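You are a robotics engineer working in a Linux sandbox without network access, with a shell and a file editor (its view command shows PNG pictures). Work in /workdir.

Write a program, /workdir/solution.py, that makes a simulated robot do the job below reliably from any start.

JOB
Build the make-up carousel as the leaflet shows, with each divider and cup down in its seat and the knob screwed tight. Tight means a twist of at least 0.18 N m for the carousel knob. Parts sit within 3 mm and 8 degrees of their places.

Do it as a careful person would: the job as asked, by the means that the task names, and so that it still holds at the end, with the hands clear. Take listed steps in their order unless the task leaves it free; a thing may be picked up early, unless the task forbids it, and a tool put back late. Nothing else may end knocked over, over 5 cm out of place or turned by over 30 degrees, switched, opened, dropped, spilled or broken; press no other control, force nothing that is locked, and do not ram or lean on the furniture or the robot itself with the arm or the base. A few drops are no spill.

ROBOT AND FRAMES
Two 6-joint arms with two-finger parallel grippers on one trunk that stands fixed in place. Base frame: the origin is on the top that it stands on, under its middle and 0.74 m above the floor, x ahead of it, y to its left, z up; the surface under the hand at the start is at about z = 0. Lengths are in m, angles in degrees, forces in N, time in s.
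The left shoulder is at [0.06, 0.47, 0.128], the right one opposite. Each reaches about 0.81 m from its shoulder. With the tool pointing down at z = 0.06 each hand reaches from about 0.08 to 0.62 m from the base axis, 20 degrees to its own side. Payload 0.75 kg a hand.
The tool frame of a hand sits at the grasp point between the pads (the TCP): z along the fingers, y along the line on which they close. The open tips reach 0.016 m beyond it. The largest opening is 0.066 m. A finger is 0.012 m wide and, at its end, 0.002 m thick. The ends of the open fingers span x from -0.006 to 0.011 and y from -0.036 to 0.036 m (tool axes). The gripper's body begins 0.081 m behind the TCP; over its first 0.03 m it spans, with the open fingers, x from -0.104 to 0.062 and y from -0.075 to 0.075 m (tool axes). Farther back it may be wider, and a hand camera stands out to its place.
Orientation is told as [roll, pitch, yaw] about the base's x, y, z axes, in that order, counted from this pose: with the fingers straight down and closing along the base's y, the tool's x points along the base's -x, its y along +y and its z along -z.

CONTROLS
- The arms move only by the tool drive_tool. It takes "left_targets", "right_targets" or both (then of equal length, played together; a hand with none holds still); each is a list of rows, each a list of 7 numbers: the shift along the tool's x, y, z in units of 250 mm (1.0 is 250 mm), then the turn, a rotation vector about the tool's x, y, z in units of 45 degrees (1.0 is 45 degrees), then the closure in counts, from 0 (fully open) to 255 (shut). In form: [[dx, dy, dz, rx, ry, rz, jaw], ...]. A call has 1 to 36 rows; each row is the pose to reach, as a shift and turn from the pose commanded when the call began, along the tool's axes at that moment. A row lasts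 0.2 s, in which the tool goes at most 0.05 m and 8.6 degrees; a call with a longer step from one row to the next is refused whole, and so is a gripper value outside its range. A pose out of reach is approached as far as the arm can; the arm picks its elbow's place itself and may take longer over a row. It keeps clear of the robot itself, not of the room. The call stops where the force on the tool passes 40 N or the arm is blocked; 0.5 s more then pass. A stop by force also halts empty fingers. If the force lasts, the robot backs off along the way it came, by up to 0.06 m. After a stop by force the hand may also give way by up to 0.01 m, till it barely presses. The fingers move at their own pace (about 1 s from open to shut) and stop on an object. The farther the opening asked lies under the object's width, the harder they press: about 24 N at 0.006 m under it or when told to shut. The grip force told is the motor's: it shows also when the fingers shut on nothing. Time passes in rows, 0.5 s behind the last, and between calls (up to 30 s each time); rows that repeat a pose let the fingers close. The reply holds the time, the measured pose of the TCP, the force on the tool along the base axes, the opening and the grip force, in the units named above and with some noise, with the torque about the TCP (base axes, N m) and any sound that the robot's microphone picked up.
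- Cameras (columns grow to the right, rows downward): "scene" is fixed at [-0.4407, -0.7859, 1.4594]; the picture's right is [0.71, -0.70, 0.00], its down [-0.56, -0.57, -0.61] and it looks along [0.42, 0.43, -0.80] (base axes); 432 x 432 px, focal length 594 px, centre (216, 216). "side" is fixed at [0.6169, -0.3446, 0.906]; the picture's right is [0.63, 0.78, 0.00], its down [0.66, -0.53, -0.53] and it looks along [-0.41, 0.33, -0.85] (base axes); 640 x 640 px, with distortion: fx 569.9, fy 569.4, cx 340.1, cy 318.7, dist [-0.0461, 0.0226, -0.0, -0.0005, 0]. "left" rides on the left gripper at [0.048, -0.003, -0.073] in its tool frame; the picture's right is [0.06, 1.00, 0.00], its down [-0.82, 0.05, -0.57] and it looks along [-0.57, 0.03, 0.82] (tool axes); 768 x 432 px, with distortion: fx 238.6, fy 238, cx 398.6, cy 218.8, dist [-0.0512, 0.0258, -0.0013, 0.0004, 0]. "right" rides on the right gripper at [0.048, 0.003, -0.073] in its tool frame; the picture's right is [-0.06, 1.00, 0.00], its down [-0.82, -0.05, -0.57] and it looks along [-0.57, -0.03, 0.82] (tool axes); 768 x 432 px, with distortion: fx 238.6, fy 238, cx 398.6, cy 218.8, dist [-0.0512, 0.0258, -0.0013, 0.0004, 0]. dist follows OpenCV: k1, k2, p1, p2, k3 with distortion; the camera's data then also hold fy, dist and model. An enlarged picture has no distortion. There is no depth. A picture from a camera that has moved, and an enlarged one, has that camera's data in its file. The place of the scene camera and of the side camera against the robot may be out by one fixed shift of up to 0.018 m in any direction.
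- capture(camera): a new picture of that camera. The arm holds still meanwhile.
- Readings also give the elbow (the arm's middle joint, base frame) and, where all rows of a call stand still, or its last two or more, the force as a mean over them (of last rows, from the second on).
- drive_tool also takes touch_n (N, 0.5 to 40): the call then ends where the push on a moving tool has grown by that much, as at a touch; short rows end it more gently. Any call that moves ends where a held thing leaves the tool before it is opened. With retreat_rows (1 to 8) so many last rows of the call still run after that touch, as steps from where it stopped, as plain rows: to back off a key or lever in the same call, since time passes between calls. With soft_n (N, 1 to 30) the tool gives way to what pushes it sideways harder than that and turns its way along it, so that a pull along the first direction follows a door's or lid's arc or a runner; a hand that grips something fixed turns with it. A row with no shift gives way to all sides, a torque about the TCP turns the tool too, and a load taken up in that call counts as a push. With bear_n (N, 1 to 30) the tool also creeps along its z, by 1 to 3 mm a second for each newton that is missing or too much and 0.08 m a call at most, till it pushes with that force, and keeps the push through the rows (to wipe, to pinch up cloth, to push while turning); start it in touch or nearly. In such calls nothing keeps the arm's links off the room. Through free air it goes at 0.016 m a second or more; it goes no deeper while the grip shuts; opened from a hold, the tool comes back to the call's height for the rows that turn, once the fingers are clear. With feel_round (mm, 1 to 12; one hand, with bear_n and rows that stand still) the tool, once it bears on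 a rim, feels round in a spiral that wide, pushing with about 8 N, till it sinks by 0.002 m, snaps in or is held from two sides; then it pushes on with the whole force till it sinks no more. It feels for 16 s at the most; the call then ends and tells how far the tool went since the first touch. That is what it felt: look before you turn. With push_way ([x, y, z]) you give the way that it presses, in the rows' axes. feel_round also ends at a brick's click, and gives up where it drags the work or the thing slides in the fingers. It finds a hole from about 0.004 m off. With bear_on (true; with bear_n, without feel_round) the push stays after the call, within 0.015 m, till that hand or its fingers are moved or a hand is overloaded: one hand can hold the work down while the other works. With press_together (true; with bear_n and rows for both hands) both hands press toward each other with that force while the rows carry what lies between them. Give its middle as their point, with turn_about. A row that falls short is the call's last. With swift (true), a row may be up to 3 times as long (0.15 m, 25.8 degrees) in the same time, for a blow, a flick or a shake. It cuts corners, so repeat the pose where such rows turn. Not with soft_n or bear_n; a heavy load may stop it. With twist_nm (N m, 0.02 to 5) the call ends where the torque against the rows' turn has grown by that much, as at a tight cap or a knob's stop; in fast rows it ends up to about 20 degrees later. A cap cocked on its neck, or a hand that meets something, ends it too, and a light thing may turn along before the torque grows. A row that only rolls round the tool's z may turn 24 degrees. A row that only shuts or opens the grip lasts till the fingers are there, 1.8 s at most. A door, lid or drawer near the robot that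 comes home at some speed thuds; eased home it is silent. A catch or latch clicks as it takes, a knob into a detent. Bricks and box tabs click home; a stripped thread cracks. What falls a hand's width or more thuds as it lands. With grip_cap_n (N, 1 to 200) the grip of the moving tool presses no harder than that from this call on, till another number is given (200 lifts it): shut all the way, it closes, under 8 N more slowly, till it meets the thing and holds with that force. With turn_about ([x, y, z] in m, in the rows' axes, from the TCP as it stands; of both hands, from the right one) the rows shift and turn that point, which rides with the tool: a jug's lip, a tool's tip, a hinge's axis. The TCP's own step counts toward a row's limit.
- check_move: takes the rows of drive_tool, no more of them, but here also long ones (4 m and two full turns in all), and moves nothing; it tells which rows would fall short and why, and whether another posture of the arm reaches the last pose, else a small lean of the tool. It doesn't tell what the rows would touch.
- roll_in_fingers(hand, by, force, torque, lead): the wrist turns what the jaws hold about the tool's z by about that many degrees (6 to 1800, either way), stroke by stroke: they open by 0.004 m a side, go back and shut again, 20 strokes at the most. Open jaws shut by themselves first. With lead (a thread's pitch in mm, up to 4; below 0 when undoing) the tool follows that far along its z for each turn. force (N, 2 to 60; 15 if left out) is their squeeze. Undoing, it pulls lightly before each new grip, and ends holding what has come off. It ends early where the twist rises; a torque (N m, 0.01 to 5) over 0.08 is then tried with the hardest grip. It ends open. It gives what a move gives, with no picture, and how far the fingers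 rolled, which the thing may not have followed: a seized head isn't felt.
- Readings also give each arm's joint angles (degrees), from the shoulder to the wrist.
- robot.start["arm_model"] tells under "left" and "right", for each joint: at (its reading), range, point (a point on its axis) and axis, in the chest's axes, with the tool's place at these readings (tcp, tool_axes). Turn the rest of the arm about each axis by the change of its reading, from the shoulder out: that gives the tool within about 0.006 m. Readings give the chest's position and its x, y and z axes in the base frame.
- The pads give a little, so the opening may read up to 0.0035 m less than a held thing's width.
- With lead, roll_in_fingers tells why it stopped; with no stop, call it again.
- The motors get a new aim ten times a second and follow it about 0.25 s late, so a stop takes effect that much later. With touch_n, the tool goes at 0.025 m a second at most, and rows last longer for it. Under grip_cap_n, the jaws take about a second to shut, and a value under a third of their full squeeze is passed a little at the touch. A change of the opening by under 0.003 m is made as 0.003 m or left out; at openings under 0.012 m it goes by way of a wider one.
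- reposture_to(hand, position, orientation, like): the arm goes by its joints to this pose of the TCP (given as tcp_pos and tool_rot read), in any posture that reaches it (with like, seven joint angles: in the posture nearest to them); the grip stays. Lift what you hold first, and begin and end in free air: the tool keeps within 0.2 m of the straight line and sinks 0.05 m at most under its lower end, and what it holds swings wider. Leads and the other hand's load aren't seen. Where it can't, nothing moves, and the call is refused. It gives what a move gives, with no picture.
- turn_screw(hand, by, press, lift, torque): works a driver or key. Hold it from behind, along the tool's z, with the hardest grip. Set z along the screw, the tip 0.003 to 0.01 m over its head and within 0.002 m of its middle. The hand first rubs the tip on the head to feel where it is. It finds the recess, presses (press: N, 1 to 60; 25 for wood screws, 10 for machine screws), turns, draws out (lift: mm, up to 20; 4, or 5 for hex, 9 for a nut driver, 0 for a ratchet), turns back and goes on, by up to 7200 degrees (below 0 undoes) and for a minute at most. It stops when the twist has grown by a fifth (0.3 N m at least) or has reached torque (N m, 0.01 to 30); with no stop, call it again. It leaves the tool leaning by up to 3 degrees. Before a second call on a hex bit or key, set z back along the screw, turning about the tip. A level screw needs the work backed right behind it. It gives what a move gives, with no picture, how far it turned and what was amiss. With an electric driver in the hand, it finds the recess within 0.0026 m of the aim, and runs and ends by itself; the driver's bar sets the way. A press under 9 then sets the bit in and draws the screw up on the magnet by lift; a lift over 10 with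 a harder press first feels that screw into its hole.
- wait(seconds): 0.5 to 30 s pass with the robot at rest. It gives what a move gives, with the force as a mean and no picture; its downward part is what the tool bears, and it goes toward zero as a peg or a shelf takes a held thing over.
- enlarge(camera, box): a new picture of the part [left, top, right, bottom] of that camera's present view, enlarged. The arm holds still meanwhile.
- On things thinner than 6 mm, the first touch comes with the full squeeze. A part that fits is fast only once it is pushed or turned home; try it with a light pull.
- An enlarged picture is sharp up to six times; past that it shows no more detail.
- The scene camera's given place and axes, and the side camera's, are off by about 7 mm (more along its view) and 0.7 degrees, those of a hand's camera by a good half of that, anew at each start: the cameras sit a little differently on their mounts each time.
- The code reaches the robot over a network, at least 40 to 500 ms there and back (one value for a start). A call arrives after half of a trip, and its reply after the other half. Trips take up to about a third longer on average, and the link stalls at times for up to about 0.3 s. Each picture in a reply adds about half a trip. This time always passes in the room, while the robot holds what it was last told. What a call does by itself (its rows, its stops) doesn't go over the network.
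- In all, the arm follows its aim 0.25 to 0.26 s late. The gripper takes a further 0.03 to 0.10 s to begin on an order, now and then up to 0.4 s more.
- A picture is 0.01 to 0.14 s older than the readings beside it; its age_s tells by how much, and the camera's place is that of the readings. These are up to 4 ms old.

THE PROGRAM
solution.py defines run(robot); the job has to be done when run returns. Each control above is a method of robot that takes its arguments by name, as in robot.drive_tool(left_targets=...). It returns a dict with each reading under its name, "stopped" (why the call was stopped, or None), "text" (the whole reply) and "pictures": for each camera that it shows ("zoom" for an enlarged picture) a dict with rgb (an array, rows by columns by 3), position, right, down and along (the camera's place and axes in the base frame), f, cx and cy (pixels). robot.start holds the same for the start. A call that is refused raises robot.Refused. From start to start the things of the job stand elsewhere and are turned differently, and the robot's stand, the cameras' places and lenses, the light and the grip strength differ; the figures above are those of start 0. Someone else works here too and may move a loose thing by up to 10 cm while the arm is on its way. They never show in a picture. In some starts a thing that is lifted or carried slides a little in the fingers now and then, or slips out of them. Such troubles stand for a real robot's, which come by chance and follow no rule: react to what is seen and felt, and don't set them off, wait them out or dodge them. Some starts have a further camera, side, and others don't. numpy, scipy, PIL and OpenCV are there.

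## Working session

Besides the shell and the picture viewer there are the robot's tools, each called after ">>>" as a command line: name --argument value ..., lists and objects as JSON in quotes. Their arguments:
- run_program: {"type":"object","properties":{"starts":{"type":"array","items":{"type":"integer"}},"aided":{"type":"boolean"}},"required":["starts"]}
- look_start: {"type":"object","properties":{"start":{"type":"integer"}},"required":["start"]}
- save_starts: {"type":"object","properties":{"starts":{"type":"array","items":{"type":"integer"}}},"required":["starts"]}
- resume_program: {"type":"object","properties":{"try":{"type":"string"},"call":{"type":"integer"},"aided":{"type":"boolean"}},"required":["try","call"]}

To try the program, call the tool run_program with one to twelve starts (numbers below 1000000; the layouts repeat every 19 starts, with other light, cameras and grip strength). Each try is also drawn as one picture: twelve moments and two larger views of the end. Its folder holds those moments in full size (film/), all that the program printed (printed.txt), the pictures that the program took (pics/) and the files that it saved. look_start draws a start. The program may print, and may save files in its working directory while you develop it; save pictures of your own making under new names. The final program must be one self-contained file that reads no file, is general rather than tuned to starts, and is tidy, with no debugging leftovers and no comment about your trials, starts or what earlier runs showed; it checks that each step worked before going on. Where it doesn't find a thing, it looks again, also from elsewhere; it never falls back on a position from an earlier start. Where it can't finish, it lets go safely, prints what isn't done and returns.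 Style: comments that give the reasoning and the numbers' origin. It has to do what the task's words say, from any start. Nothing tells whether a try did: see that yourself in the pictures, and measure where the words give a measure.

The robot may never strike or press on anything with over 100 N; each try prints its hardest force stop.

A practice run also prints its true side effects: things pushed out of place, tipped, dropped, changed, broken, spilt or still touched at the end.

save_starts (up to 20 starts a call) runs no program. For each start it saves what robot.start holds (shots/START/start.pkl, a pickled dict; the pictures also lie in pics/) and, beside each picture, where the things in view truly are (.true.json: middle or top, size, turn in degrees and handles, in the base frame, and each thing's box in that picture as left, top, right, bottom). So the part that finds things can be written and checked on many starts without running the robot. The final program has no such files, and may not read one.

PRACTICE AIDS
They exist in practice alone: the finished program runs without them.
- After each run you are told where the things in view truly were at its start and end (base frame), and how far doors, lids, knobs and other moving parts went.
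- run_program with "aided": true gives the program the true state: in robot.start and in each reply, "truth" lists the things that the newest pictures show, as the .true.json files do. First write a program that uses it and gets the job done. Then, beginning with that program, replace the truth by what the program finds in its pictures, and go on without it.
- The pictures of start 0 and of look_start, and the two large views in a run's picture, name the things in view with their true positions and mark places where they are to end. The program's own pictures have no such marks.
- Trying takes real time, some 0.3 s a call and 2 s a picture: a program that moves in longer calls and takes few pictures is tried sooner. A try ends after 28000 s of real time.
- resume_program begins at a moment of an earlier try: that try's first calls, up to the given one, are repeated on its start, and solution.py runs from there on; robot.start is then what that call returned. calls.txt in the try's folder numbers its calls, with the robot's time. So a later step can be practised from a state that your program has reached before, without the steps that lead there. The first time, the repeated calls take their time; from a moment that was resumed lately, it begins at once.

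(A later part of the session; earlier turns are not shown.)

```bash
cd /workdir; cat src/7_job.py src/4_vision.py; cat build.sh dev/tail.py
```

```text
# ---------------------------------------------------------------------------
# Getting to know the arms and the table
# ---------------------------------------------------------------------------

KIT = {'foot': 1, 'turntable': 1, 'cup tray': 1, 'cup': 4, 'dish': 1, 'knob': 1, 'divider': 4,
       'ring': 1, 'sleeve': 2}
POST_TOP = 170.0  # nothing on the table is higher, so above it a hand may move unseeing
UNSURE = spread(8, 5, 10, 10)
CONFIRMED = 1.1   # the trust in a part that has fitted in two pictures
# Pictures of these spots, each some 300 mm across, cover the work area.
SPOTS = [(200, -330), (150, -130), (300, -200), (440, -90), (300, -20),
         (430, 90), (260, 130), (220, 250), (220, 380), (400, -380), (400, 380), (110, 100)]


class Bench:
    """Both arms and all parts: finds the parts, and keeps track of them."""

    def __init__(self, robot):
        self.robot, self.scene = robot, Scene()
        self.left, self.right = (Arm(self.scene, robot, side) for side in ('left', 'right'))
        self.kit = {kind: [Part(self.scene, kind) for _ in range(count)]
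                    for kind, count in KIT.items()}
        self.foot, self.turntable, self.tray = (self.kit[kind][0]
                                                for kind in ('foot', 'turntable', 'cup tray'))

    def park(self, arm):
        home = shift(300, 0.72 * arm.shoulder[1, 3], 260)
        if norm(arm.tool.place()[:3, 3] - home[:3, 3]) > 20:
            arm.travel(home @ arm.attitude(home[:3, 3], 0, 10 * DEG))

    def outline(self, camera, parts):
        """Points that bound these parts, with room for how unsure they are from this camera."""
        points = []
        for part in parts:
            doubt = 2.5 * np.sqrt(np.diag(self.scene.expect(camera, part)[1])[:3].max()) + 3
            corners = part.shape.hull.corners
            outward = corners - part.shape.middle
            points.append(apply(part.place(),
                                corners + doubt * outward / norm(outward, axis=1)[:, None]))
        return np.concatenate(points)

    def other(self, arm):
        return self.right if arm is self.left else self.left

    def nearer(self, point):
        return self.left if point[1] > 0 else self.right

    def fits_in(self, shape, T):
        """Could a part be at T: down on the table or a board, and not inside another part?"""
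        middle = apply(T, shape.middle)
        apart = all(part.shape.hull.distance(apply(inv(part.place()), [middle]))[0] > 7
                    and shape.hull.distance(apply(inv(T), [part.middle()]))[0] > 7
                    for part in self.scene.known())
        return apart and in_work_area(middle) and abs(apply(T, shape.cloud)[:, 2].min() - 3) < 25

    def discover(self, view, kind):
        """Seeks parts of a kind all over the picture. Better fits oust unconfirmed ones."""
        if min(part.trust for part in self.kit[kind]) > CONFIRMED:
            return
        for score, T in view.search(kind):
            part, place = min(self.kit[kind], key=lambda part: part.trust), view.camera.place() @ T
            if score > max(part.trust, GOOD_FIT + 0.05) and self.fits_in(part.shape, place):
                part.reset(None, place, UNSURE)
                part.trust = 0
                view.take(part, T, score)

    def calibrate(self, arm, part):
        """Learns the arm's errors from several sides of a big part that lies level on a board."""
        side = np.sign(arm.shoulder[1, 3])
        for x, y in 2 * [(370, 260), (330, 130), (330, 380), (220, 260), (430, 200)]:
            arm.travel(arm.viewpoint(np.array([x, side * y, 0]), 400, floor=POST_TOP))
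            view = arm.look()
            self.discover(view, part.kind)
            if part.T is not None:
                if self.circle(arm, part, [(arm.q, view.measurement)]):
                    return
                part.lose()
        raise Trouble(f'the {part.kind} is not to be found')

    def circle(self, arm, part, log):
        """Adds views from all round to the log. False if the part has been moved meanwhile."""
        side = np.sign(arm.shoulder[1, 3])
        for swing, tilt in (0, 5), (45, 20), (-45, 10), (-30, 35), (75, 5), (10, 40), (-75, 20):
            self.replay(arm, part, log)
            T = arm.viewpoint(apply(part.place(), [0, 0, 25]), 300, side * swing * DEG, tilt * DEG,
                              floor=POST_TOP - 15)
            if T is not None:
                arm.travel(T)
                view = arm.look(self.outline(arm.camera, [part]))
                if not view.track(part) or view.surprised:
                    return False
                log.append((arm.q, view.measurement))
        self.replay(arm, part, log)
        return True

    def replay(self, arm, part, log):
        """Errors of several degrees are not small: the filter starts over from its best guess."""
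        now = arm.q
        for _ in range(2):
            for frame in arm.base, arm.joints, arm.tool, arm.camera:
                frame.reset(frame.parent, frame.T, frame.sigma)
            level = shift(*part.T[:2, 3], BOARD) @ turn('z', bearing(part.T[:, 0]))
            part.reset(None, level, spread(50, 0.2, 0.05, 20))
            for q, measurement in log:
                arm.arrive(q)
                self.scene.update(arm.camera, part, *measurement)
        arm.arrive(now)

    def scan(self, spot, swing, distance):
        """Looks down at a spot: checks the loose parts that show there, and seeks lost ones."""
        arm = self.nearer(spot)
        self.park(self.other(arm))
        T = arm.viewpoint(spot, distance, swing, 5 * DEG, floor=90)
        if T is None:
            return
        arm.travel(T)
        view = arm.look(spot + 0.45 * distance * np.r_[np.eye(3)[:2], -np.eye(3)[:2]])
        for part in self.scene.known():
            shown = view.coverage(part.shape, self.scene.expect(arm.camera, part)[0], part)
            if part.parent is None and shown > 0.6 and not view.track(part) and shown > 0.8:
                part.lose()
        for kind in KIT:
            self.discover(view, kind)

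    def survey(self):
        """Goes on till every part is found and has been seen a second time, from elsewhere."""
        def doubtful():
            return [part for part in self.scene.parts if part.trust < CONFIRMED]

        for swing in np.array([0, 45, -45, 20, -20]) * DEG:
            for spot in [part.last_place for part in doubtful() if part.last_place is not None]:
                self.scan(spot * [1, 1, 0], swing, 300)
            for x, y in SPOTS:
                if min(part.trust for part in self.scene.parts) < GOOD_FIT + 0.15:
                    self.scan(np.array([x, y, 0]), swing, 300)
            for aside in np.array([50, -50]) * DEG:
                for part in doubtful():
                    if 0 < part.trust < CONFIRMED:
                        self.scan(part.middle(), swing + aside, 230)
            if not doubtful():
                return
        raise Trouble('not found: ' + ', '.join(sorted({part.kind for part in doubtful()})))

# ---------------------------------------------------------------------------
# Matching a shape's edges with a picture
# ---------------------------------------------------------------------------

# Brightness and two colour differences; the latter count more, as shadows leave them alone.
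CHANNELS = np.array([[1 / 3, 1 / 3, 1 / 3], [2, -2, 0], [0, -1.5, 1.5]], np.float32)
CLEAR_EDGE = 0.05  # relative change per pixel of an edge that stands well out of the grain


def camera_pose(picture):
    axes = np.c_[picture['right'], picture['down'], picture['along']]
    return pose(1000 * np.array(picture['position']), Rotation.from_matrix(axes).as_matrix())


class Image:
    """An enlarged picture, which has no distortion. Poses here are in the camera's axes."""

    def __init__(self, picture):
        self.rgb = cv2.GaussianBlur(picture['rgb'].astype(np.float32), (0, 0), 0.7)
        self.f = picture['f']
        self.centre = np.array([picture['cx'], picture['cy']]) - 0.5
        self.size = np.array(self.rgb.shape[1::-1])
        self.cells = {}

    def project(self, points):
        return self.f * points[..., :2] / np.maximum(points[..., 2:], 1) + self.centre

    def inside(self, pixels, margin=4):
        return ((pixels > margin) & (pixels < self.size - margin)).all(-1)

    def trace(self, samples, T):
        """Each sample's pixel, and the normal of its edge there, pointing to the dark side."""
        points = apply(T, samples[:, 0])
        pixels = self.project(points)
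        along, dark = (self.project(points + 0.1 * samples[:, k] @ T[:3, :3].T) - pixels
                       for k in (1, 2))
        normals = along[:, ::-1] * [1, -1] / (norm(along, axis=1)[:, None] + 1e-9)
        return pixels, normals * np.where((normals * dark).sum(1) < 0, -1, 1)[:, None]

    def find_edges(self, samples, T, reach):
        """Per sample: the edge found within `reach` px, its normal, offset and clearness (0..1)."""
        pixels, normals = self.trace(samples, T)
        steps = np.arange(-reach - 1, reach + 1.1, 0.5)
        across = pixels[:, None] + steps[:, None] * normals[:, None]
        profile = 0
        for k in (-1.5, 0, 1.5):
            at = (across + k * normals[:, None, ::-1] * [1, -1]).astype(np.float32)
            profile += cv2.remap(self.rgb, at, None, cv2.INTER_LINEAR,
                                 borderMode=cv2.BORDER_REPLICATE) / 3
        slope = (profile[:, 2:] - profile[:, :-2]) / (profile.mean(1, keepdims=True) + 12)
        slope, steps = slope @ CHANNELS.T, steps[1:-1]
        slope[samples[:, 2].any(1)[:, None] & (slope[..., 0] > 0), 0] = 0
        strength = norm(slope, axis=2)
        before, here, after = strength[:, :-2], strength[:, 1:-1], strength[:, 2:]
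        peaks = here * ((here > before) & (here >= after))
        best = (np.sqrt(peaks) * np.exp(-0.85 * (steps[1:-1] / reach)**2)).argmax(1)
        a, b, c, peak = (v[np.arange(len(best)), best] for v in (before, here, after, peaks))
        offset = steps[best + 1] + 0.25 * (a - c) / np.minimum(a - 2 * b + c, -1e-6) * (peak > 0)
        clear = np.clip((peak / CLEAR_EDGE - 0.25) / 0.75, 0, 1)
        return pixels + offset[:, None] * normals, normals, offset, clear

    def equations(self, points, edges, T, tolerance):
        """The normal equations A x = b for the motion x that lays the points on their edges."""
        found, normals, _, clear = edges
        seen = apply(T, points)
        miss = ((found - self.project(seen)) * normals).sum(1)
        pull = np.c_[normals, -(normals * seen[:, :2]).sum(1) / seen[:, 2]] * self.f / seen[:, 2:]
        pull = pull @ T[:3, :3]
        J = np.c_[pull, np.cross(points, pull)]
        weighted = J.T * clear / (1 + (miss / tolerance)**2)**2
        return weighted @ J, weighted @ miss

    def fit(self, samples, T, expected, information, reaches):
        """Moves the pose T onto the picture's edges, held weakly to the `expected` pose."""
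        for reach in reaches:
            edges = self.find_edges(samples, T, reach)
            for _ in range(3):
                A, b = self.equations(samples[:, 0], edges, T, reach / 2)
                trust = min(1, 3 / reach)**2  # far matches are often the wrong edge
                b = trust * b + information @ to_vector(inv(T) @ expected)
                T = T @ from_vector(np.linalg.solve(trust * A + information, b))
        return T

    def support(self, samples, T):
        """The share of the samples that lie on an edge of the picture."""
        _, _, offset, clear = self.find_edges(samples, T, 3)
        return np.mean(clear * np.exp(-(offset / 1.3)**2))

    def directions(self):
        """For eight directions of the normal: how clear an edge of that direction is, per pixel."""
        level = cv2.blur(self.rgb, (9, 9)) + 12
        dx, dy = ((cv2.Sobel(self.rgb, -1, *order, scale=1 / 8) / level) @ CHANNELS.T
                  for order in ((1, 0), (0, 1)))
        cos2, sin2 = (cv2.GaussianBlur(v.sum(2), (0, 0), 1) for v in (dx**2 - dy**2, 2 * dx * dy))
        energy = np.hypot(cos2, sin2) + 1e-9
        clear = np.clip(np.sqrt(energy) / CLEAR_EDGE - 0.3, 0, 1)
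        return [clear * np.maximum((cos2 * np.cos(a) + sin2 * np.sin(a)) / energy, 0)**2
                for a in np.arange(8, dtype=np.float32) * np.float32(np.pi / 4)]

    def coarse(self, cell):
        """The same in cells of so many pixels, which forgives an edge for being a cell off."""
        if cell not in self.cells:
            kernel = np.ones((cell + 1, cell + 1))
            self.cells[cell] = np.array([
                cv2.GaussianBlur(cv2.dilate(layer, kernel)[::cell, ::cell], (0, 0), 0.6)
                for layer in self.directions])
        return self.cells[cell]

    def slide(self, samples, T, cell, reach):
        """Shifts the samples' outline by up to `reach` px: the best match, and the pose for it."""
        layers = self.coarse(cell)
        pixels, normals = self.trace(samples[::1 + len(samples) // 150], T)
        layer = np.round(np.arctan2(normals[:, 1], normals[:, 0]) * 8 / np.pi).astype(int) % 8
        steps = np.arange(-int(reach / cell + 1), int(reach / cell + 1) + 1)
        columns, rows = (np.clip(np.round(pixels[:, k, None] / cell).astype(int) + steps,
                                 0, layers.shape[2 - k] - 1) for k in (0, 1))
        match = layers[layer[:, None, None], rows[:, :, None], columns[:, None, :]].mean(0)
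        row, column = np.unravel_index(match.argmax(), match.shape)
        depth = apply(T, samples[:, 0].mean(0))[2]
        return match[row, column], shift(*steps[[column, row]] * cell * depth / self.f) @ T

#!/bin/bash
# build.sh [final] : joins src/*.py into solution.py, with the development tail unless "final"
cd /workdir; cat src/[0-9]*.py > solution.py; [ "$1" = final ] || cat dev/tail.py $1 >> solution.py
python3 -c "import sys; sys.dont_write_bytecode=True; import solution"

# ======================= development only =======================
import pickle as _pk, os as _os, time as _time, sys as _sys
np.set_printoptions(precision=2, suppress=True, linewidth=200)
_S = dict(n=0, view=None, notes=[], t0=_time.process_time())
def _log(*a):
    with open('dev.log', 'a') as f: print(*a, file=f)
def _flush():
    v = _S['view']
    if v is None: return
    im = v.raw[:, :, ::-1].copy()
    for shape, T, col, txt, S in _S['notes']:
        if len(S):
            U = v.project(apply(T, S[:, 0]))
            for u in U: cv2.circle(im, tuple(np.round(np.clip(u, -999, 1999) * 16).astype(int)), 12, col, -1, cv2.LINE_AA, 4)
            cv2.putText(im, txt, tuple(np.clip(U.min(0), 12, 700).astype(int).tolist()), 0, 0.45, col, 1, cv2.LINE_AA)
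    cv2.putText(im, f"{_S['n']} {v.arm.side}", (3, 425), 0, 0.6, (255, 255, 255), 2)
    _os.makedirs('v', exist_ok=True); cv2.imwrite(f"v/{_S['n']:03d}.jpg", im, [1, 88]); _S['view'] = None
def _wrap(cls, name):
    def deco(f):
        orig = getattr(cls, name); setattr(cls, name, lambda *a, **k: f(orig, *a, **k))
    return deco
@_wrap(View, '__init__')
def _(o, self, arm, picture):
    _flush(); o(self, arm, picture); self.raw = picture['rgb']; _S.update(n=_S['n'] + 1, view=self, notes=[]); _S['scene'] = arm.scene
    if 'calls' in _S: _snap(f"{_S['n']:03d}")
    _log(f"-- view {_S['n']} {arm.side} f={self.f:.0f} call {_S.get('calls')} cpu {_time.process_time() - _S['t0']:.0f}")
@_wrap(View, 'match')
def _(o, self, part, expected, cov):
    score, T = o(self, part, expected, cov)
    if score is not None:
        S = self.visible(part.shape, T, part)
        _S['notes'].append((part.shape, T, (0, 255, 0) if score >= GOOD_FIT else (0, 0, 255), f'{part.kind} {score:.2f}', S))
        _log(f'   match {part.kind} {score:.2f} n={len(S)} d', to_vector(inv(expected) @ T) / spread(1, 1, 1, 1), 'sd', np.sqrt(np.diag(cov)) / spread(1, 1, 1, 1))
    return score, T
@_wrap(View, 'search')
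def _(o, self, kind):
    r = o(self, kind); shape = SHAPES[kind]; done = []
    for k, (sc, T) in enumerate(r):
        W = self.camera.place() @ T; m = apply(W, shape.middle)
        if sc < (0.5 if k else 0.4) or any(norm(m - d) < 12 for d in done): continue
        done.append(m)
        _S['notes'].append((shape, T, (255, 255, 0) if sc >= GOOD_FIT + .05 else (255, 0, 255), f'{kind}? {sc:.2f}', self.visible(shape, T)))
        _log(f'   search {kind} {sc:.2f}', m.round(), f'lean {lean(W) / DEG:.0f} cov {self.coverage(shape, T):.2f} col {self.colour_share(shape, T):.2f}')
    return r
@_wrap(Part, 'lose')
def _(o, self):
    _log('   LOSE', self.kind, self.middle().round()); o(self)
@_wrap(Scene, 'update')
def _(o, self, camera, part, *a, **k):
    r = o(self, camera, part, *a, **k)
    if not r: _log('   SURPRISE', part.kind)
    return r
import io as _io, zlib as _zl
def _dumps(obj):
    class P(_pk.Pickler):
        def persistent_id(s, o):
            if isinstance(o, Shape): return ('shape', next(k for k, v in SHAPES.items() if v is o))
            if o is _S.get('robot'): return ('robot', 0)
            if isinstance(o, type) and globals().get(o.__name__) is o and o.__module__ == Shape.__module__: return ('class', o.__name__)
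            if isinstance(o, np.ndarray) and o.ndim == 3 and o.dtype == np.uint8: return ('none', 0)
    b = _io.BytesIO(); P(b).dump(obj); return _zl.compress(b.getvalue(), 1)
def _loads(data, robot=None):
    class U(_pk.Unpickler):
        def persistent_load(s, p): return {'shape': lambda: SHAPES[p[1]], 'robot': lambda: robot, 'class': lambda: globals()[p[1]], 'none': lambda: None}[p[0]]()
    return U(_io.BytesIO(_zl.decompress(data))).load()
def _snap(name):
    _os.makedirs('s', exist_ok=True); open(f's/{name}.pkl', 'wb').write(_dumps((_S['calls'], _S['bench'])))
@_wrap(Bench, '__init__')
def _(o, self, robot):
    _S['bench'] = self; _S['robot'] = robot; o(self, robot)
class _Rec:
    def __init__(s, robot): s.r = robot; s.start = robot.start; s.Refused = robot.Refused; s.f = open('rec.txt', 'w'); _S['calls'] = 0
    def __getattr__(s, name):
        def call(**k):
            r = getattr(s.r, name)(**k); _S['calls'] += 1; _S['last'] = r
            if name != 'enlarge': print(repr((_S['calls'], name, {x: v for x, v in k.items() if 'targets' not in x}, {x: v for x, v in r.items() if x not in ('pictures', 'text', 'truth') and 'chest' not in x and 'elbow' not in x})), file=s.f, flush=True)
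            if r.get('stopped'): _log('   STOPPED', _S['calls'], r['stopped'])
            odd = [x for x in r if x not in s.start and x not in ('stopped', 'text', 'pictures', 'truth') and 'mean' not in x and 'joints allow' not in x and 'cy of its own' not in x]
            if odd: _log('   NOTE', _S['calls'], {x: r[x] for x in odd})
            return r
        return call
def _state():
    sc = _S.get('scene')
    if not sc: return
    for a in sc.arms: _log(a.side, 'off', a.joints.offsets / DEG, 'mount', to_vector(inv(a.mount) @ a.camera.T) / spread(1, 1, 1, 1), 'sd', np.sqrt(np.diag(sc.covariance)[a.camera.slots])[:3], 'base', to_vector(inv(a.shoulder) @ a.base.T) / spread(1, 1, 1, 1))
    for p in sc.parts: _log('PART', p.kind, *(() if p.T is None else (p.middle(), f'lean {lean(p.place()) / DEG:.1f} yaw {bearing(p.place()[:, 0]) / DEG:.0f}')))
def _resume(robot):
    """The snapshot, among those embedded as _SNAPS, whose arms stand as robot.start says."""
    import base64
    options = [_loads(base64.b64decode(d), robot) for d in _SNAPS]
    calls, job = min(options, key=lambda o: sum(norm(a.q - inverse(inv(a.shoulder) @ read_pose(robot.start, a.side))) for a in o[1].scene.arms))
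    _S.update(calls=calls, bench=job, robot=robot, scene=job.scene)
    for a in job.scene.arms: a.read(robot.start)
    return job
_run = run
def run(robot):
    import traceback
    open('dev.log', 'w').close()
    try: _run(_Rec(robot))
    except Exception: _log(traceback.format_exc())
    finally: _flush(); _state(); _log(f"cpu {_time.process_time() - _S['t0']:.0f}")
def _rel():
    c = _S.get('ins')
    if not c: return ''
    part, seat, like = c
    return f"miss {to_vector(inv(seat.place()) @ part.place() @ inv(like)) / spread(1, 1, 1, 1)}" if part.T is not None else ''
@_wrap(Arm, 'follow')
def _(o, self, path, *a, **k):
    try: o(self, path, *a, **k)
    finally:
        e = self.tool.place()[:3, 3] - self.pose_at(path[-1])[:3, 3]
        _log(f"   move {_S['calls']} {self.side} n={len(path)} at {self.tool.place()[:3, 3].round(1)} err {e} F {self.reply[self.side + '_force']} gap {self.gap:.1f}", _rel() if self.held else '')
@_wrap(Arm, 'open_to')
def _(o, self, gap):
    o(self, gap); _log(f"   jaw {_S['calls']} {self.side} {gap:.1f} -> {self.gap:.1f} grip {self.reply[self.side + '_gripper_force']}")
@_wrap(Fitter, 'insert')
def _(o, self, arm, part, seat, like):
    _S['ins'] = part, seat, like; _log('== insert', part.kind, 'in hand', to_vector(part.T @ _S['hold']) / spread(1, 1, 1, 1)); return o(self, arm, part, seat, like)
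@_wrap(Fitter, 'check')
def _(o, self, *a):
    r = o(self, *a); _log('   CHECK', r, _rel()); return r
@_wrap(Fitter, 'fetch')
def _(o, self, arm, part, hold, *a):
    _S['ins'] = None; _S['hold'] = hold; T = part.place() @ hold
    _log('== fetch', part.kind, arm.side, part.middle().round(), f'tilt {180 - lean(hold) / DEG:.0f} q', (arm.solve(T) / DEG).round()); return o(self, arm, part, hold, *a)
@_wrap(Fitter, 'mount')
def _(o, self, kind, *a):
    _snap(f"m{_S['calls']}"); _log('== mount', kind, 'call', _S['calls']); return o(self, kind, *a)
@_wrap(Fitter, 'spin')
def _(o, self, a):
    _S['ins'] = None; _snap(f"m{_S['calls']}"); _log('== spin', round(a / DEG), 'call', _S['calls']); return o(self, a)
@_wrap(Job, 'build')
def _(o, self):
    o(self); _snap(f"m{_S['calls']}"); _log('== built call', _S['calls'])
@_wrap(Trouble, '__init__')
def _(o, self, *a): _log('!! TROUBLE', *a); o(self, *a)
@_wrap(Arm, 'drive')
def _(o, self, aims, **k):
    q0 = self.q; qa = [inverse(inv(self.shoulder) @ T) for T in [self.command] + aims]; r = o(self, aims, **k)
    with open('arm.txt', 'a') as f:
        print(repr((_S['calls'], self.side, self.reply['time'], self.held and self.held.kind, (q0 / DEG).round(3).tolist(), (np.array(qa) / DEG).round(3).tolist(), (self.q / DEG).round(3).tolist(), self.reply[self.side + '_force'], self.reply[self.side + '_moment'])), file=f)
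    return r
```

```bash
cd /workdir; cat dev/x_knob.py dev/mk.py dev/ed.py dev/sum.sh dev/sv.py dev/off.py; ls dev runs; ls start0/pics
```

```text
def _sync(job, reply):
    for a in job.scene.arms: a.read(reply)
def _run(robot):
    job = _resume(robot); knob = job.kit['knob'][0]; arm = job.right
    seat = Seat(job.turntable, shift(z=134), 12, 12)
    job.park(job.left)
    e, hold = job.best_pick(arm, knob, grip_pose('knob', 0)); print('ease', e)
    job.grasp(arm, knob, hold); job.observe(arm, [knob]); arm.open_to(0); arm.held = knob
    for k in range(3): arm.go(shift(z=3 + 18 * k) @ arm.aim()); job.observe(arm, [knob])
    e, seat, like = job.best_seat(arm, knob, inv(knob.T), [seat]); print('ease', e)
    _S['ins'] = knob, seat, like
    def goal(height): return seat.place() @ shift(z=height) @ like @ inv(knob.T)
    arm.travel(goal(32)); job.watch(job.left); job.check(knob, seat)
    arm.creep(goal(17), 4); job.check(knob, seat); arm.settle(goal(16), 0.6)
    arm.creep(goal(-2), 1.5); job.check(knob, seat)
    job.seat, job.like = seat, like; _snap(f"m{_S['calls']}")
    for k in range(3):
        r = robot.roll_in_fingers(hand='right', by=360, lead=1.0, torque=0.3); print(r['text'][:900]); _sync(job, r)
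        if k == 0: knob.hand_over(job.turntable, IN_HAND); arm.held = None
        knob.loosen(spread(0.5, 2, 1, 0)); job.turntable.loosen(spread(.1, .1, .1, 15)); job.check(knob, seat); print(seat.miss(knob), bearing(job.turntable.place()[:, 0]) / DEG)
# mk.py OUT.py BODY.py RUN/START:CALL ... : an extra dev file with embedded snapshots
import sys,base64
s=open(sys.argv[2]).read()+'\n_SNAPS = [\n'
for a in sys.argv[3:]:
    r,c=a.split(':'); s+=repr(base64.b64encode(open(f'/workdir/runs/{r.replace("/","_start")}/s/m{c}.pkl','rb').read()).decode())+',\n'
open(sys.argv[1],'w').write(s+']\n')
def edit(p,*pairs):
    p='/workdir/'+p; s=open(p).read()
    for a,b in pairs:
        if isinstance(a,tuple):
            i=s.index(a[0]); j=s.index(a[1],i) if a[1] else len(s); s=s[:i]+b+s[j:]
        else:
            assert a in s,(p,a); s=s.replace(a,b)
    open(p,'w').write(s)
#!/bin/bash
# sum.sh RUN/START : condensed log
f=/workdir/runs/${1/\//_start}/dev.log
grep -E "^==|TROUBLE|LOSE|SURPRISE|STOPPED|NOTE|Error|^cpu|${2:-xxxx}" $f | cut -c1-${3:-140}
# sv.py COLS W run:n run:n ... : sheet of overlays
import sys,cv2,glob
sys.path.insert(0,'/workdir/dev'); from sheet import sheet
ims=[]
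for a in sys.argv[3:]:
    r,ns=a.split(':')
    for n in ns.split(','): ims.append(cv2.imread(f'/workdir/runs/{r.replace("/","_start")}/v/{int(n):03d}.jpg'))
sheet(ims,int(sys.argv[1]),int(sys.argv[2]))
# offline access to the views of a run:  bench, view = load('012/5', 21)
import sys,json,cv2,numpy as np
sys.dont_write_bytecode=True; sys.path.insert(0,'/workdir'); import solution as S
from solution import *
S._log=lambda *a:None; S._flush=lambda:None
def load(run,n):
    import re
    d=f'/workdir/runs/{run.replace("/","_start")}'
    calls,bench=S._loads(open(f'{d}/s/{n:03d}.pkl','rb').read())
    side=re.search(rf'-- view {n} (\w+)',open(d+'/dev.log').read())[1]
    import glob; f=sorted(glob.glob(d+'/pics/*_zoom.png'),key=lambda f:int(f.split('/')[-1].split('_')[0]))[n-1]
    pic=json.load(open(f[:-3]+'json')); pic['rgb']=cv2.imread(f)[:,:,::-1].copy()
    return bench,View(getattr(bench,side),pic)
dev:
V.pkl
V2.pkl
V3.pkl
V4.pkl
__pycache__
base0.py
chk.py
ed.py
fit0.py
geo.py
kin0.py
mk.py
off.py
sheet.py
shp.py
sum.sh
sv.py
t1.py
t10.py
t11.py
t2.py
t20.py
t21.py
t22.py
t23.py
t24.py
t25.py
t3.py
t4.py
t5.py
t6.py
t7.py
t8.py
t9.py
tail.py
x.py
x_knob.py
x_servo.py
x_survey.py

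runs:
002_start0
003_start0
004_start0
005_start0
006_start0
007_start2
007_start6
007_start9
008_start0
009_start0
010_start0
011_start0
011_start1
011_start3
011_start4
011_start5
011_start6
012_start12
012_start15
012_start23
012_start24
012_start25
012_start28
012_start8
013_start0
013_start23
013_start24
014_start23
014_start24
015_start23
016_start23
017_start23
018_start23
019_start23
020_start20
020_start21
020_start22
020_start23
021_start21
022_start21
000_left.json
000_left.png
000_right.json
000_right.png
000_scene.json
000_scene.png
000_side.json
000_side.png
```

View /workdir/start0/pics/000_scene.png

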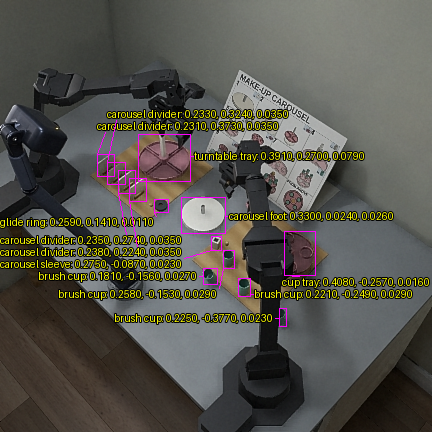

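```bash
cd /workdir; ls runs/022_start21 runs/022_start21/film pics | head -80; cat runs/022_start21/printed.txt | cut -c1-900; dev/sum.sh 022/21 "move|CHECK|jaw" 200 | tail -50
```

```text
pics:
a.png
b.png
cu0.png
cu1.png
cu2.png
o.png
scenes_a.png
scenes_b.png

runs/022_start21:
arm.txt
calls.txt
dev.log
film
film.png
pics
printed.txt
rec.txt
s
solution.py
v

runs/022_start21/film:
00_1585s.png
01_1585s.png
02_1687s.png
03_1687s.png
04_1687s.png
05_1687s.png
06_1786s.png
07_1786s.png
08_1786s.png
09_1786s.png
10_1787s.png
11_1787s.png
ease 1.5535340454127489
ease -1
time: 1687.5
left_tcp_pos: [0.1881, 0.1768, 0.2765]
left_tool_rot: [-1.8, -37.8, -69.5]
left_force: [1.0, -1.0, -0.3]
left_moment: [0.02, 0.02, -0.04]
left_finger_gap: 0.0161
left_gripper_force: 0.1
left_joint angles: [62.7, -30.5, 0.0, 117.1, 7.2, 56.2, -9.5]
left_elbow: [0.014, 0.5601, 0.417]
right_tcp_pos: [0.2526, 0.0356, 0.184]
right_tool_rot: [-3.1, 0.6, -106.4]
right_force: [0.0, 2.8, 1.2]
right_moment: [-0.18, -0.06, 0.0]
right_finger_gap: 0.026
right_gripper_force: 14.1
right_joint angles: [68.0, 43.8, 0.0, 30.6, 3.2, 105.1, 175.2]
right_elbow: [0.154, -0.238, 0.303]
chest position: [0.0001, 0.0002, 0.1281]
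chest axes: [[1.0, 0.0, 0.0], [0.0, 1.0, 0.0], [0.0, 0.0, 1.0]]
fingers rolled: 3.0
strokes: 3
stopped: the arm has no room for the strokes
(array([ 0.54, -0.64, -8.22]), np.float64(0.05561446755847808)) 93.0306511345038
time: 1754.9
left_tcp_pos: [0.1879, 0.177, 0.2772]
left_tool_rot: [-1.8, -37.9, -69.5]
left_force: [0.2, -0.2, 0.0]
left_moment: [0.01, -0.01, 0.04]
left_finger_gap: 0.0161
left_gripper_force: 0.1
left_joint angles: [62.7, -30.6, 0.0, 117.1, 7.2, 56.2, -9.5]
left_elbow: [0.0131, 0.5601, 0.4171]
right_tcp_pos: [0.2533, 0.0334, 0.192]
right_tool_rot: [-3.1, 0.8, -93.5]
right_force: [-1.3, -3.1, -1.9]
right_moment: [0.05, -0.13, -0.01]
right_finger_gap: 0.0658
right_gripper_force: 0.0
right_joint angles: [67.8, 45.4, 0.0, 26.2, 3.4, 108.6, 162.3]
right_elbow: [0.156, -0.2341, 0.2959]
chest position: [0.0001, 0.0002, 0.1281]
chest axes: [[1.0, 0.0, 0.0], [0.0, 1.0, 0.0], [0.0, 0.0, 1.0]]
stopped: the force on the tool changed by as much as was asked; the commanded pose is now the measured one
fingers rolled: 94.0
strokes: 4
(array([0.37, 0.23, 5.92]), np.float64(0.009167463517263595)) 77.36930705322112
time: 1785.9
left_tcp_pos: [0.1879, 0.177, 0.2772]
left_tool_rot: [-1.8, -37.9, -69.5]
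left_force: [0.1, 0.3, 0.5]
left_moment: [0.03, 0.0, 0.0]
left_finger_gap: 0.0161
left_gripper_force: 0.1
left_joint angles: [62.7, -30.6, 0.0, 117.1, 7.2, 56.2, -9.5]
left_elbow: [0.0131, 0.5601, 0.4171]
right_tcp_pos: [0.2525, 0.0347, 0.1639]
right_tool_rot: [-3.5, -0.2, -106.6]
right_force: [5.0, 15.1, 7.8]
right_moment: [-0.25, -0.05, 0.0]
right_finger_gap: 0.0215
right_gripper_force: 13.0
right_joint angles: [67.9, 42.5, 0.0, 37.1, 3.5, 100.8, 175.1]
right_elbow: [0.153, -0.242, 0.3091]
chest position: [0.0001, 0.0002, 0.1281]
chest axes: [[1.0, 0.0, 0.0], [0.0, 1.0, 0.0], [0.0, 0.0, 1.0]]
fingers rolled: 3.0
strokes: 3
stopped: the arm has no room for the strokes
(array([ 0.09, -0.09,  5.83]), np.float64(0.006890825437881884)) 76.07853681389322
   move 1026 right n=1 at [ 406.6 -151.4   62.1] err [-0.39 -0.23 -0.38] F [-6.1, -5.3, -0.4] gap 42.0 
   move 1027 right n=1 at [ 407.5 -150.9   57. ] err [-1.13 -0.27  0.19] F [-7.1, -5.0, -0.5] gap 42.0 
   move 1029 right n=1 at [ 407.2 -150.6   52.3] err [-1.48  0.05 -1.8 ] F [-4.3, -2.7, 0.7] gap 42.0 
   move 1030 right n=1 at [ 409.6 -149.6   51.4] err [0.94 1.06 0.08] F [1.2, 0.9, 1.6] gap 42.0 
   move 1031 right n=1 at [ 409.8 -149.7   50. ] err [1.11 1.04 1.45] F [2.2, 0.9, 2.2] gap 42.0 
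   move 1032 right n=1 at [ 408.9 -150.3   47.1] err [0.16 0.5  1.31] F [0.5, 1.1, 3.2] gap 42.0 
   move 1033 right n=1 at [ 408.  -151.3   41.6] err [-0.72 -0.5  -1.43] F [-3.1, -3.4, 0.2] gap 42.0 
   move 1034 right n=1 at [ 407.8 -151.5   40.3] err [-0.93 -0.66  0.03] F [-3.6, -2.6, 0.3] gap 42.0 
   move 1035 right n=1 at [ 410.  -150.5   38.2] err [1.25 0.38 0.69] F [1.6, 1.4, 2.0] gap 42.0 
   move 1036 right n=1 at [ 410.1 -150.4   37.1] err [1.3  0.53 2.34] F [1.2, 0.0, 3.7] gap 42.0 
   move 1038 right n=1 at [ 409.5 -150.7   36.2] err [0.59 0.27 1.45] F [-0.6, 0.6, 2.6] gap 42.0 
   jaw 1039 right 0.0 -> 28.1 grip 21.0
   jaw 1041 right 0.0 -> 28.1 grip 21.2
   move 1042 right n=1 at [ 409.  -150.9   36.1] err [ 0.11  0.05 -1.65] F [1.4, 0.9, -2.6] gap 28.1 
   move 1044 right n=2 at [ 407.6 -152.6   51.1] err [-1.26 -1.68 -7.65] F [1.0, 0.3, -5.3] gap 28.1 
   move 1046 right n=3 at [ 407.9 -152.4   95.7] err [-0.94 -1.46 -2.05] F [0.7, 0.4, -4.9] gap 28.1 
   move 1049 right n=60 at [252.2  26.4 215.9] err [ 0.67  0.06 -1.4 ] F [1.0, 1.0, -0.5] gap 28.0 miss [-6.14  1.76 27.   -0.64  0.37  0.13]
   move 1050 left n=20 at [198.3 171.  269.4] err [-0.21  1.51  1.07] F [3.5, -3.4, 2.9] gap 16.1 
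   CHECK [[True, True], [True, True]] miss [-5.54  3.46 24.86 -0.59  0.67  0.04]
   move 1053 right n=1 at [251.4  27.4 214.5] err [-1.08 -0.64  0.73] F [-2.3, 0.0, 0.6] gap 28.0 miss [-4.85  3.45 24.1  -0.22  0.44  0.17]
   move 1054 right n=1 at [253.1  28.7 212.3] err [-0.32 -1.12  1.91] F [0.2, -0.1, 0.8] gap 28.0 miss [-3.54  1.58 21.93 -0.3   0.23 -0.05]
   move 1055 right n=1 at [253.5  29.7 210. ] err [-0.85 -1.93  2.95] F [-0.3, -3.2, 6.2] gap 28.0 miss [-2.52  1.15 19.6  -0.19  0.09  0.05]
   SURPRISE knob
   CHECK [[True, True], [None, True]] miss [-4.41  3.07  6.98  0.75  0.91 -0.02]
   move 1058 right n=1 at [253.1  28.7 204.5] err [-0.09 -1.72 -6.7 ] F [0.5, -0.1, -0.7] gap 28.0 miss [-6.23  2.44  7.11  0.7   1.2   0.01]
   move 1059 right n=1 at [253.2  28.7 204.5] err [-0.   -1.72 -6.7 ] F [0.2, 0.7, -0.1] gap 28.0 miss [-6.24  2.35  7.11  0.7   1.19  0.01]
   move 1060 right n=1 at [253.1  28.6 204.6] err [-0.08 -1.8  -6.6 ] F [0.6, 1.3, -0.4] gap 28.0 miss [-6.37  2.42  7.22  0.69  1.28 -0.04]
   move 1061 right n=1 at [253.   28.4 204.6] err [-0.2  -2.02 -6.59] F [0.4, -0.2, -1.1] gap 28.0 miss [-6.59  2.54  7.23  0.67  1.29  0.01]
   move 1062 right n=1 at [253.   28.3 204.7] err [-0.17 -2.13 -6.59] F [-0.5, 0.5, -0.7] gap 28.0 miss [-6.7   2.52  7.23  0.66  1.29  0.02]
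   move 1063 right n=1 at [252.6  28.5 204.7] err [-0.59 -1.92 -6.49] F [0.0, -1.7, -0.9] gap 28.0 miss [-6.46  2.93  7.33  0.67  1.29  0.01]
   move 1064 right n=1 at [251.8  29.9 203.5] err [-1.59 -0.87 -6.25] F [1.6, 0.6, -1.1] gap 28.0 miss [-4.97  3.72  6.13  0.71  1.26 -0.1 ]
   move 1065 right n=1 at [252.3  31.4 204.4] err [-1.18  0.26 -3.97] F [0.5, 0.4, 1.5] gap 28.0 miss [-3.2   2.88  6.97  0.43  0.75 -0.38]
   move 1066 right n=1 at [254.2  33.9 206.9] err [ 0.57  2.46 -0.07] F [0.9, 2.4, -1.3] gap 28.0 miss [-0.08  0.37  9.42 -0.23 -0.35 -0.39]
   move 1067 right n=1 at [254.3  34.6 204.1] err [ 0.55  2.75 -1.43] F [4.0, 9.9, 1.4] gap 28.0 miss [ 0.61  0.17  6.63 -0.27 -0.41 -0.34]
   move 1068 right n=1 at [254.2  34.3 203.8] err [ 0.32  2.18 -0.28] F [4.5, 12.2, 3.5] gap 28.0 miss [ 0.46  0.23  6.34 -0.35 -0.51  0.03]
   move 1069 right n=1 at [253.6  33.5 203.7] err [-0.45  0.99  1.06] F [5.8, 13.8, 4.3] gap 28.0 miss [-0.2   0.87  6.24 -0.43 -0.71  0.23]
   move 1070 right n=1 at [253.1  31.8 212.3] err [-1.08 -1.02 11.08] F [-3.5, -8.6, -3.3] gap 28.0 miss [-1.63  1.44 14.81 -0.49 -1.06  0.31]
   SURPRISE knob
   CHECK [[True, True], [None, True]] miss [ 2.29  1.5  21.83 -1.11 -1.29  0.25]
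   STOPPED 1073 the arm has no room for the strokes
   NOTE 1073 {'fingers rolled': 3.0, 'strokes': 3}
   CHECK [[True, False], [None, True]] miss [  1.34  -0.98  -8.2   -0.3   -3.22 -35.54]
   STOPPED 1076 the force on the tool changed by as much as was asked; the commanded pose is now the measured one
   NOTE 1076 {'fingers rolled': 94.0, 'strokes': 4}
   SURPRISE knob
   CHECK [[True, True], [None, True]] miss [  0.51   0.24   5.92   0.23  -0.48 -35.54]
   STOPPED 1079 the arm has no room for the strokes
   NOTE 1079 {'fingers rolled': 3.0, 'strokes': 3}
   CHECK [[True, True], [None, True]] miss [  0.18  -0.03   5.83   0.32  -0.24 -35.54]
cpu 5
```

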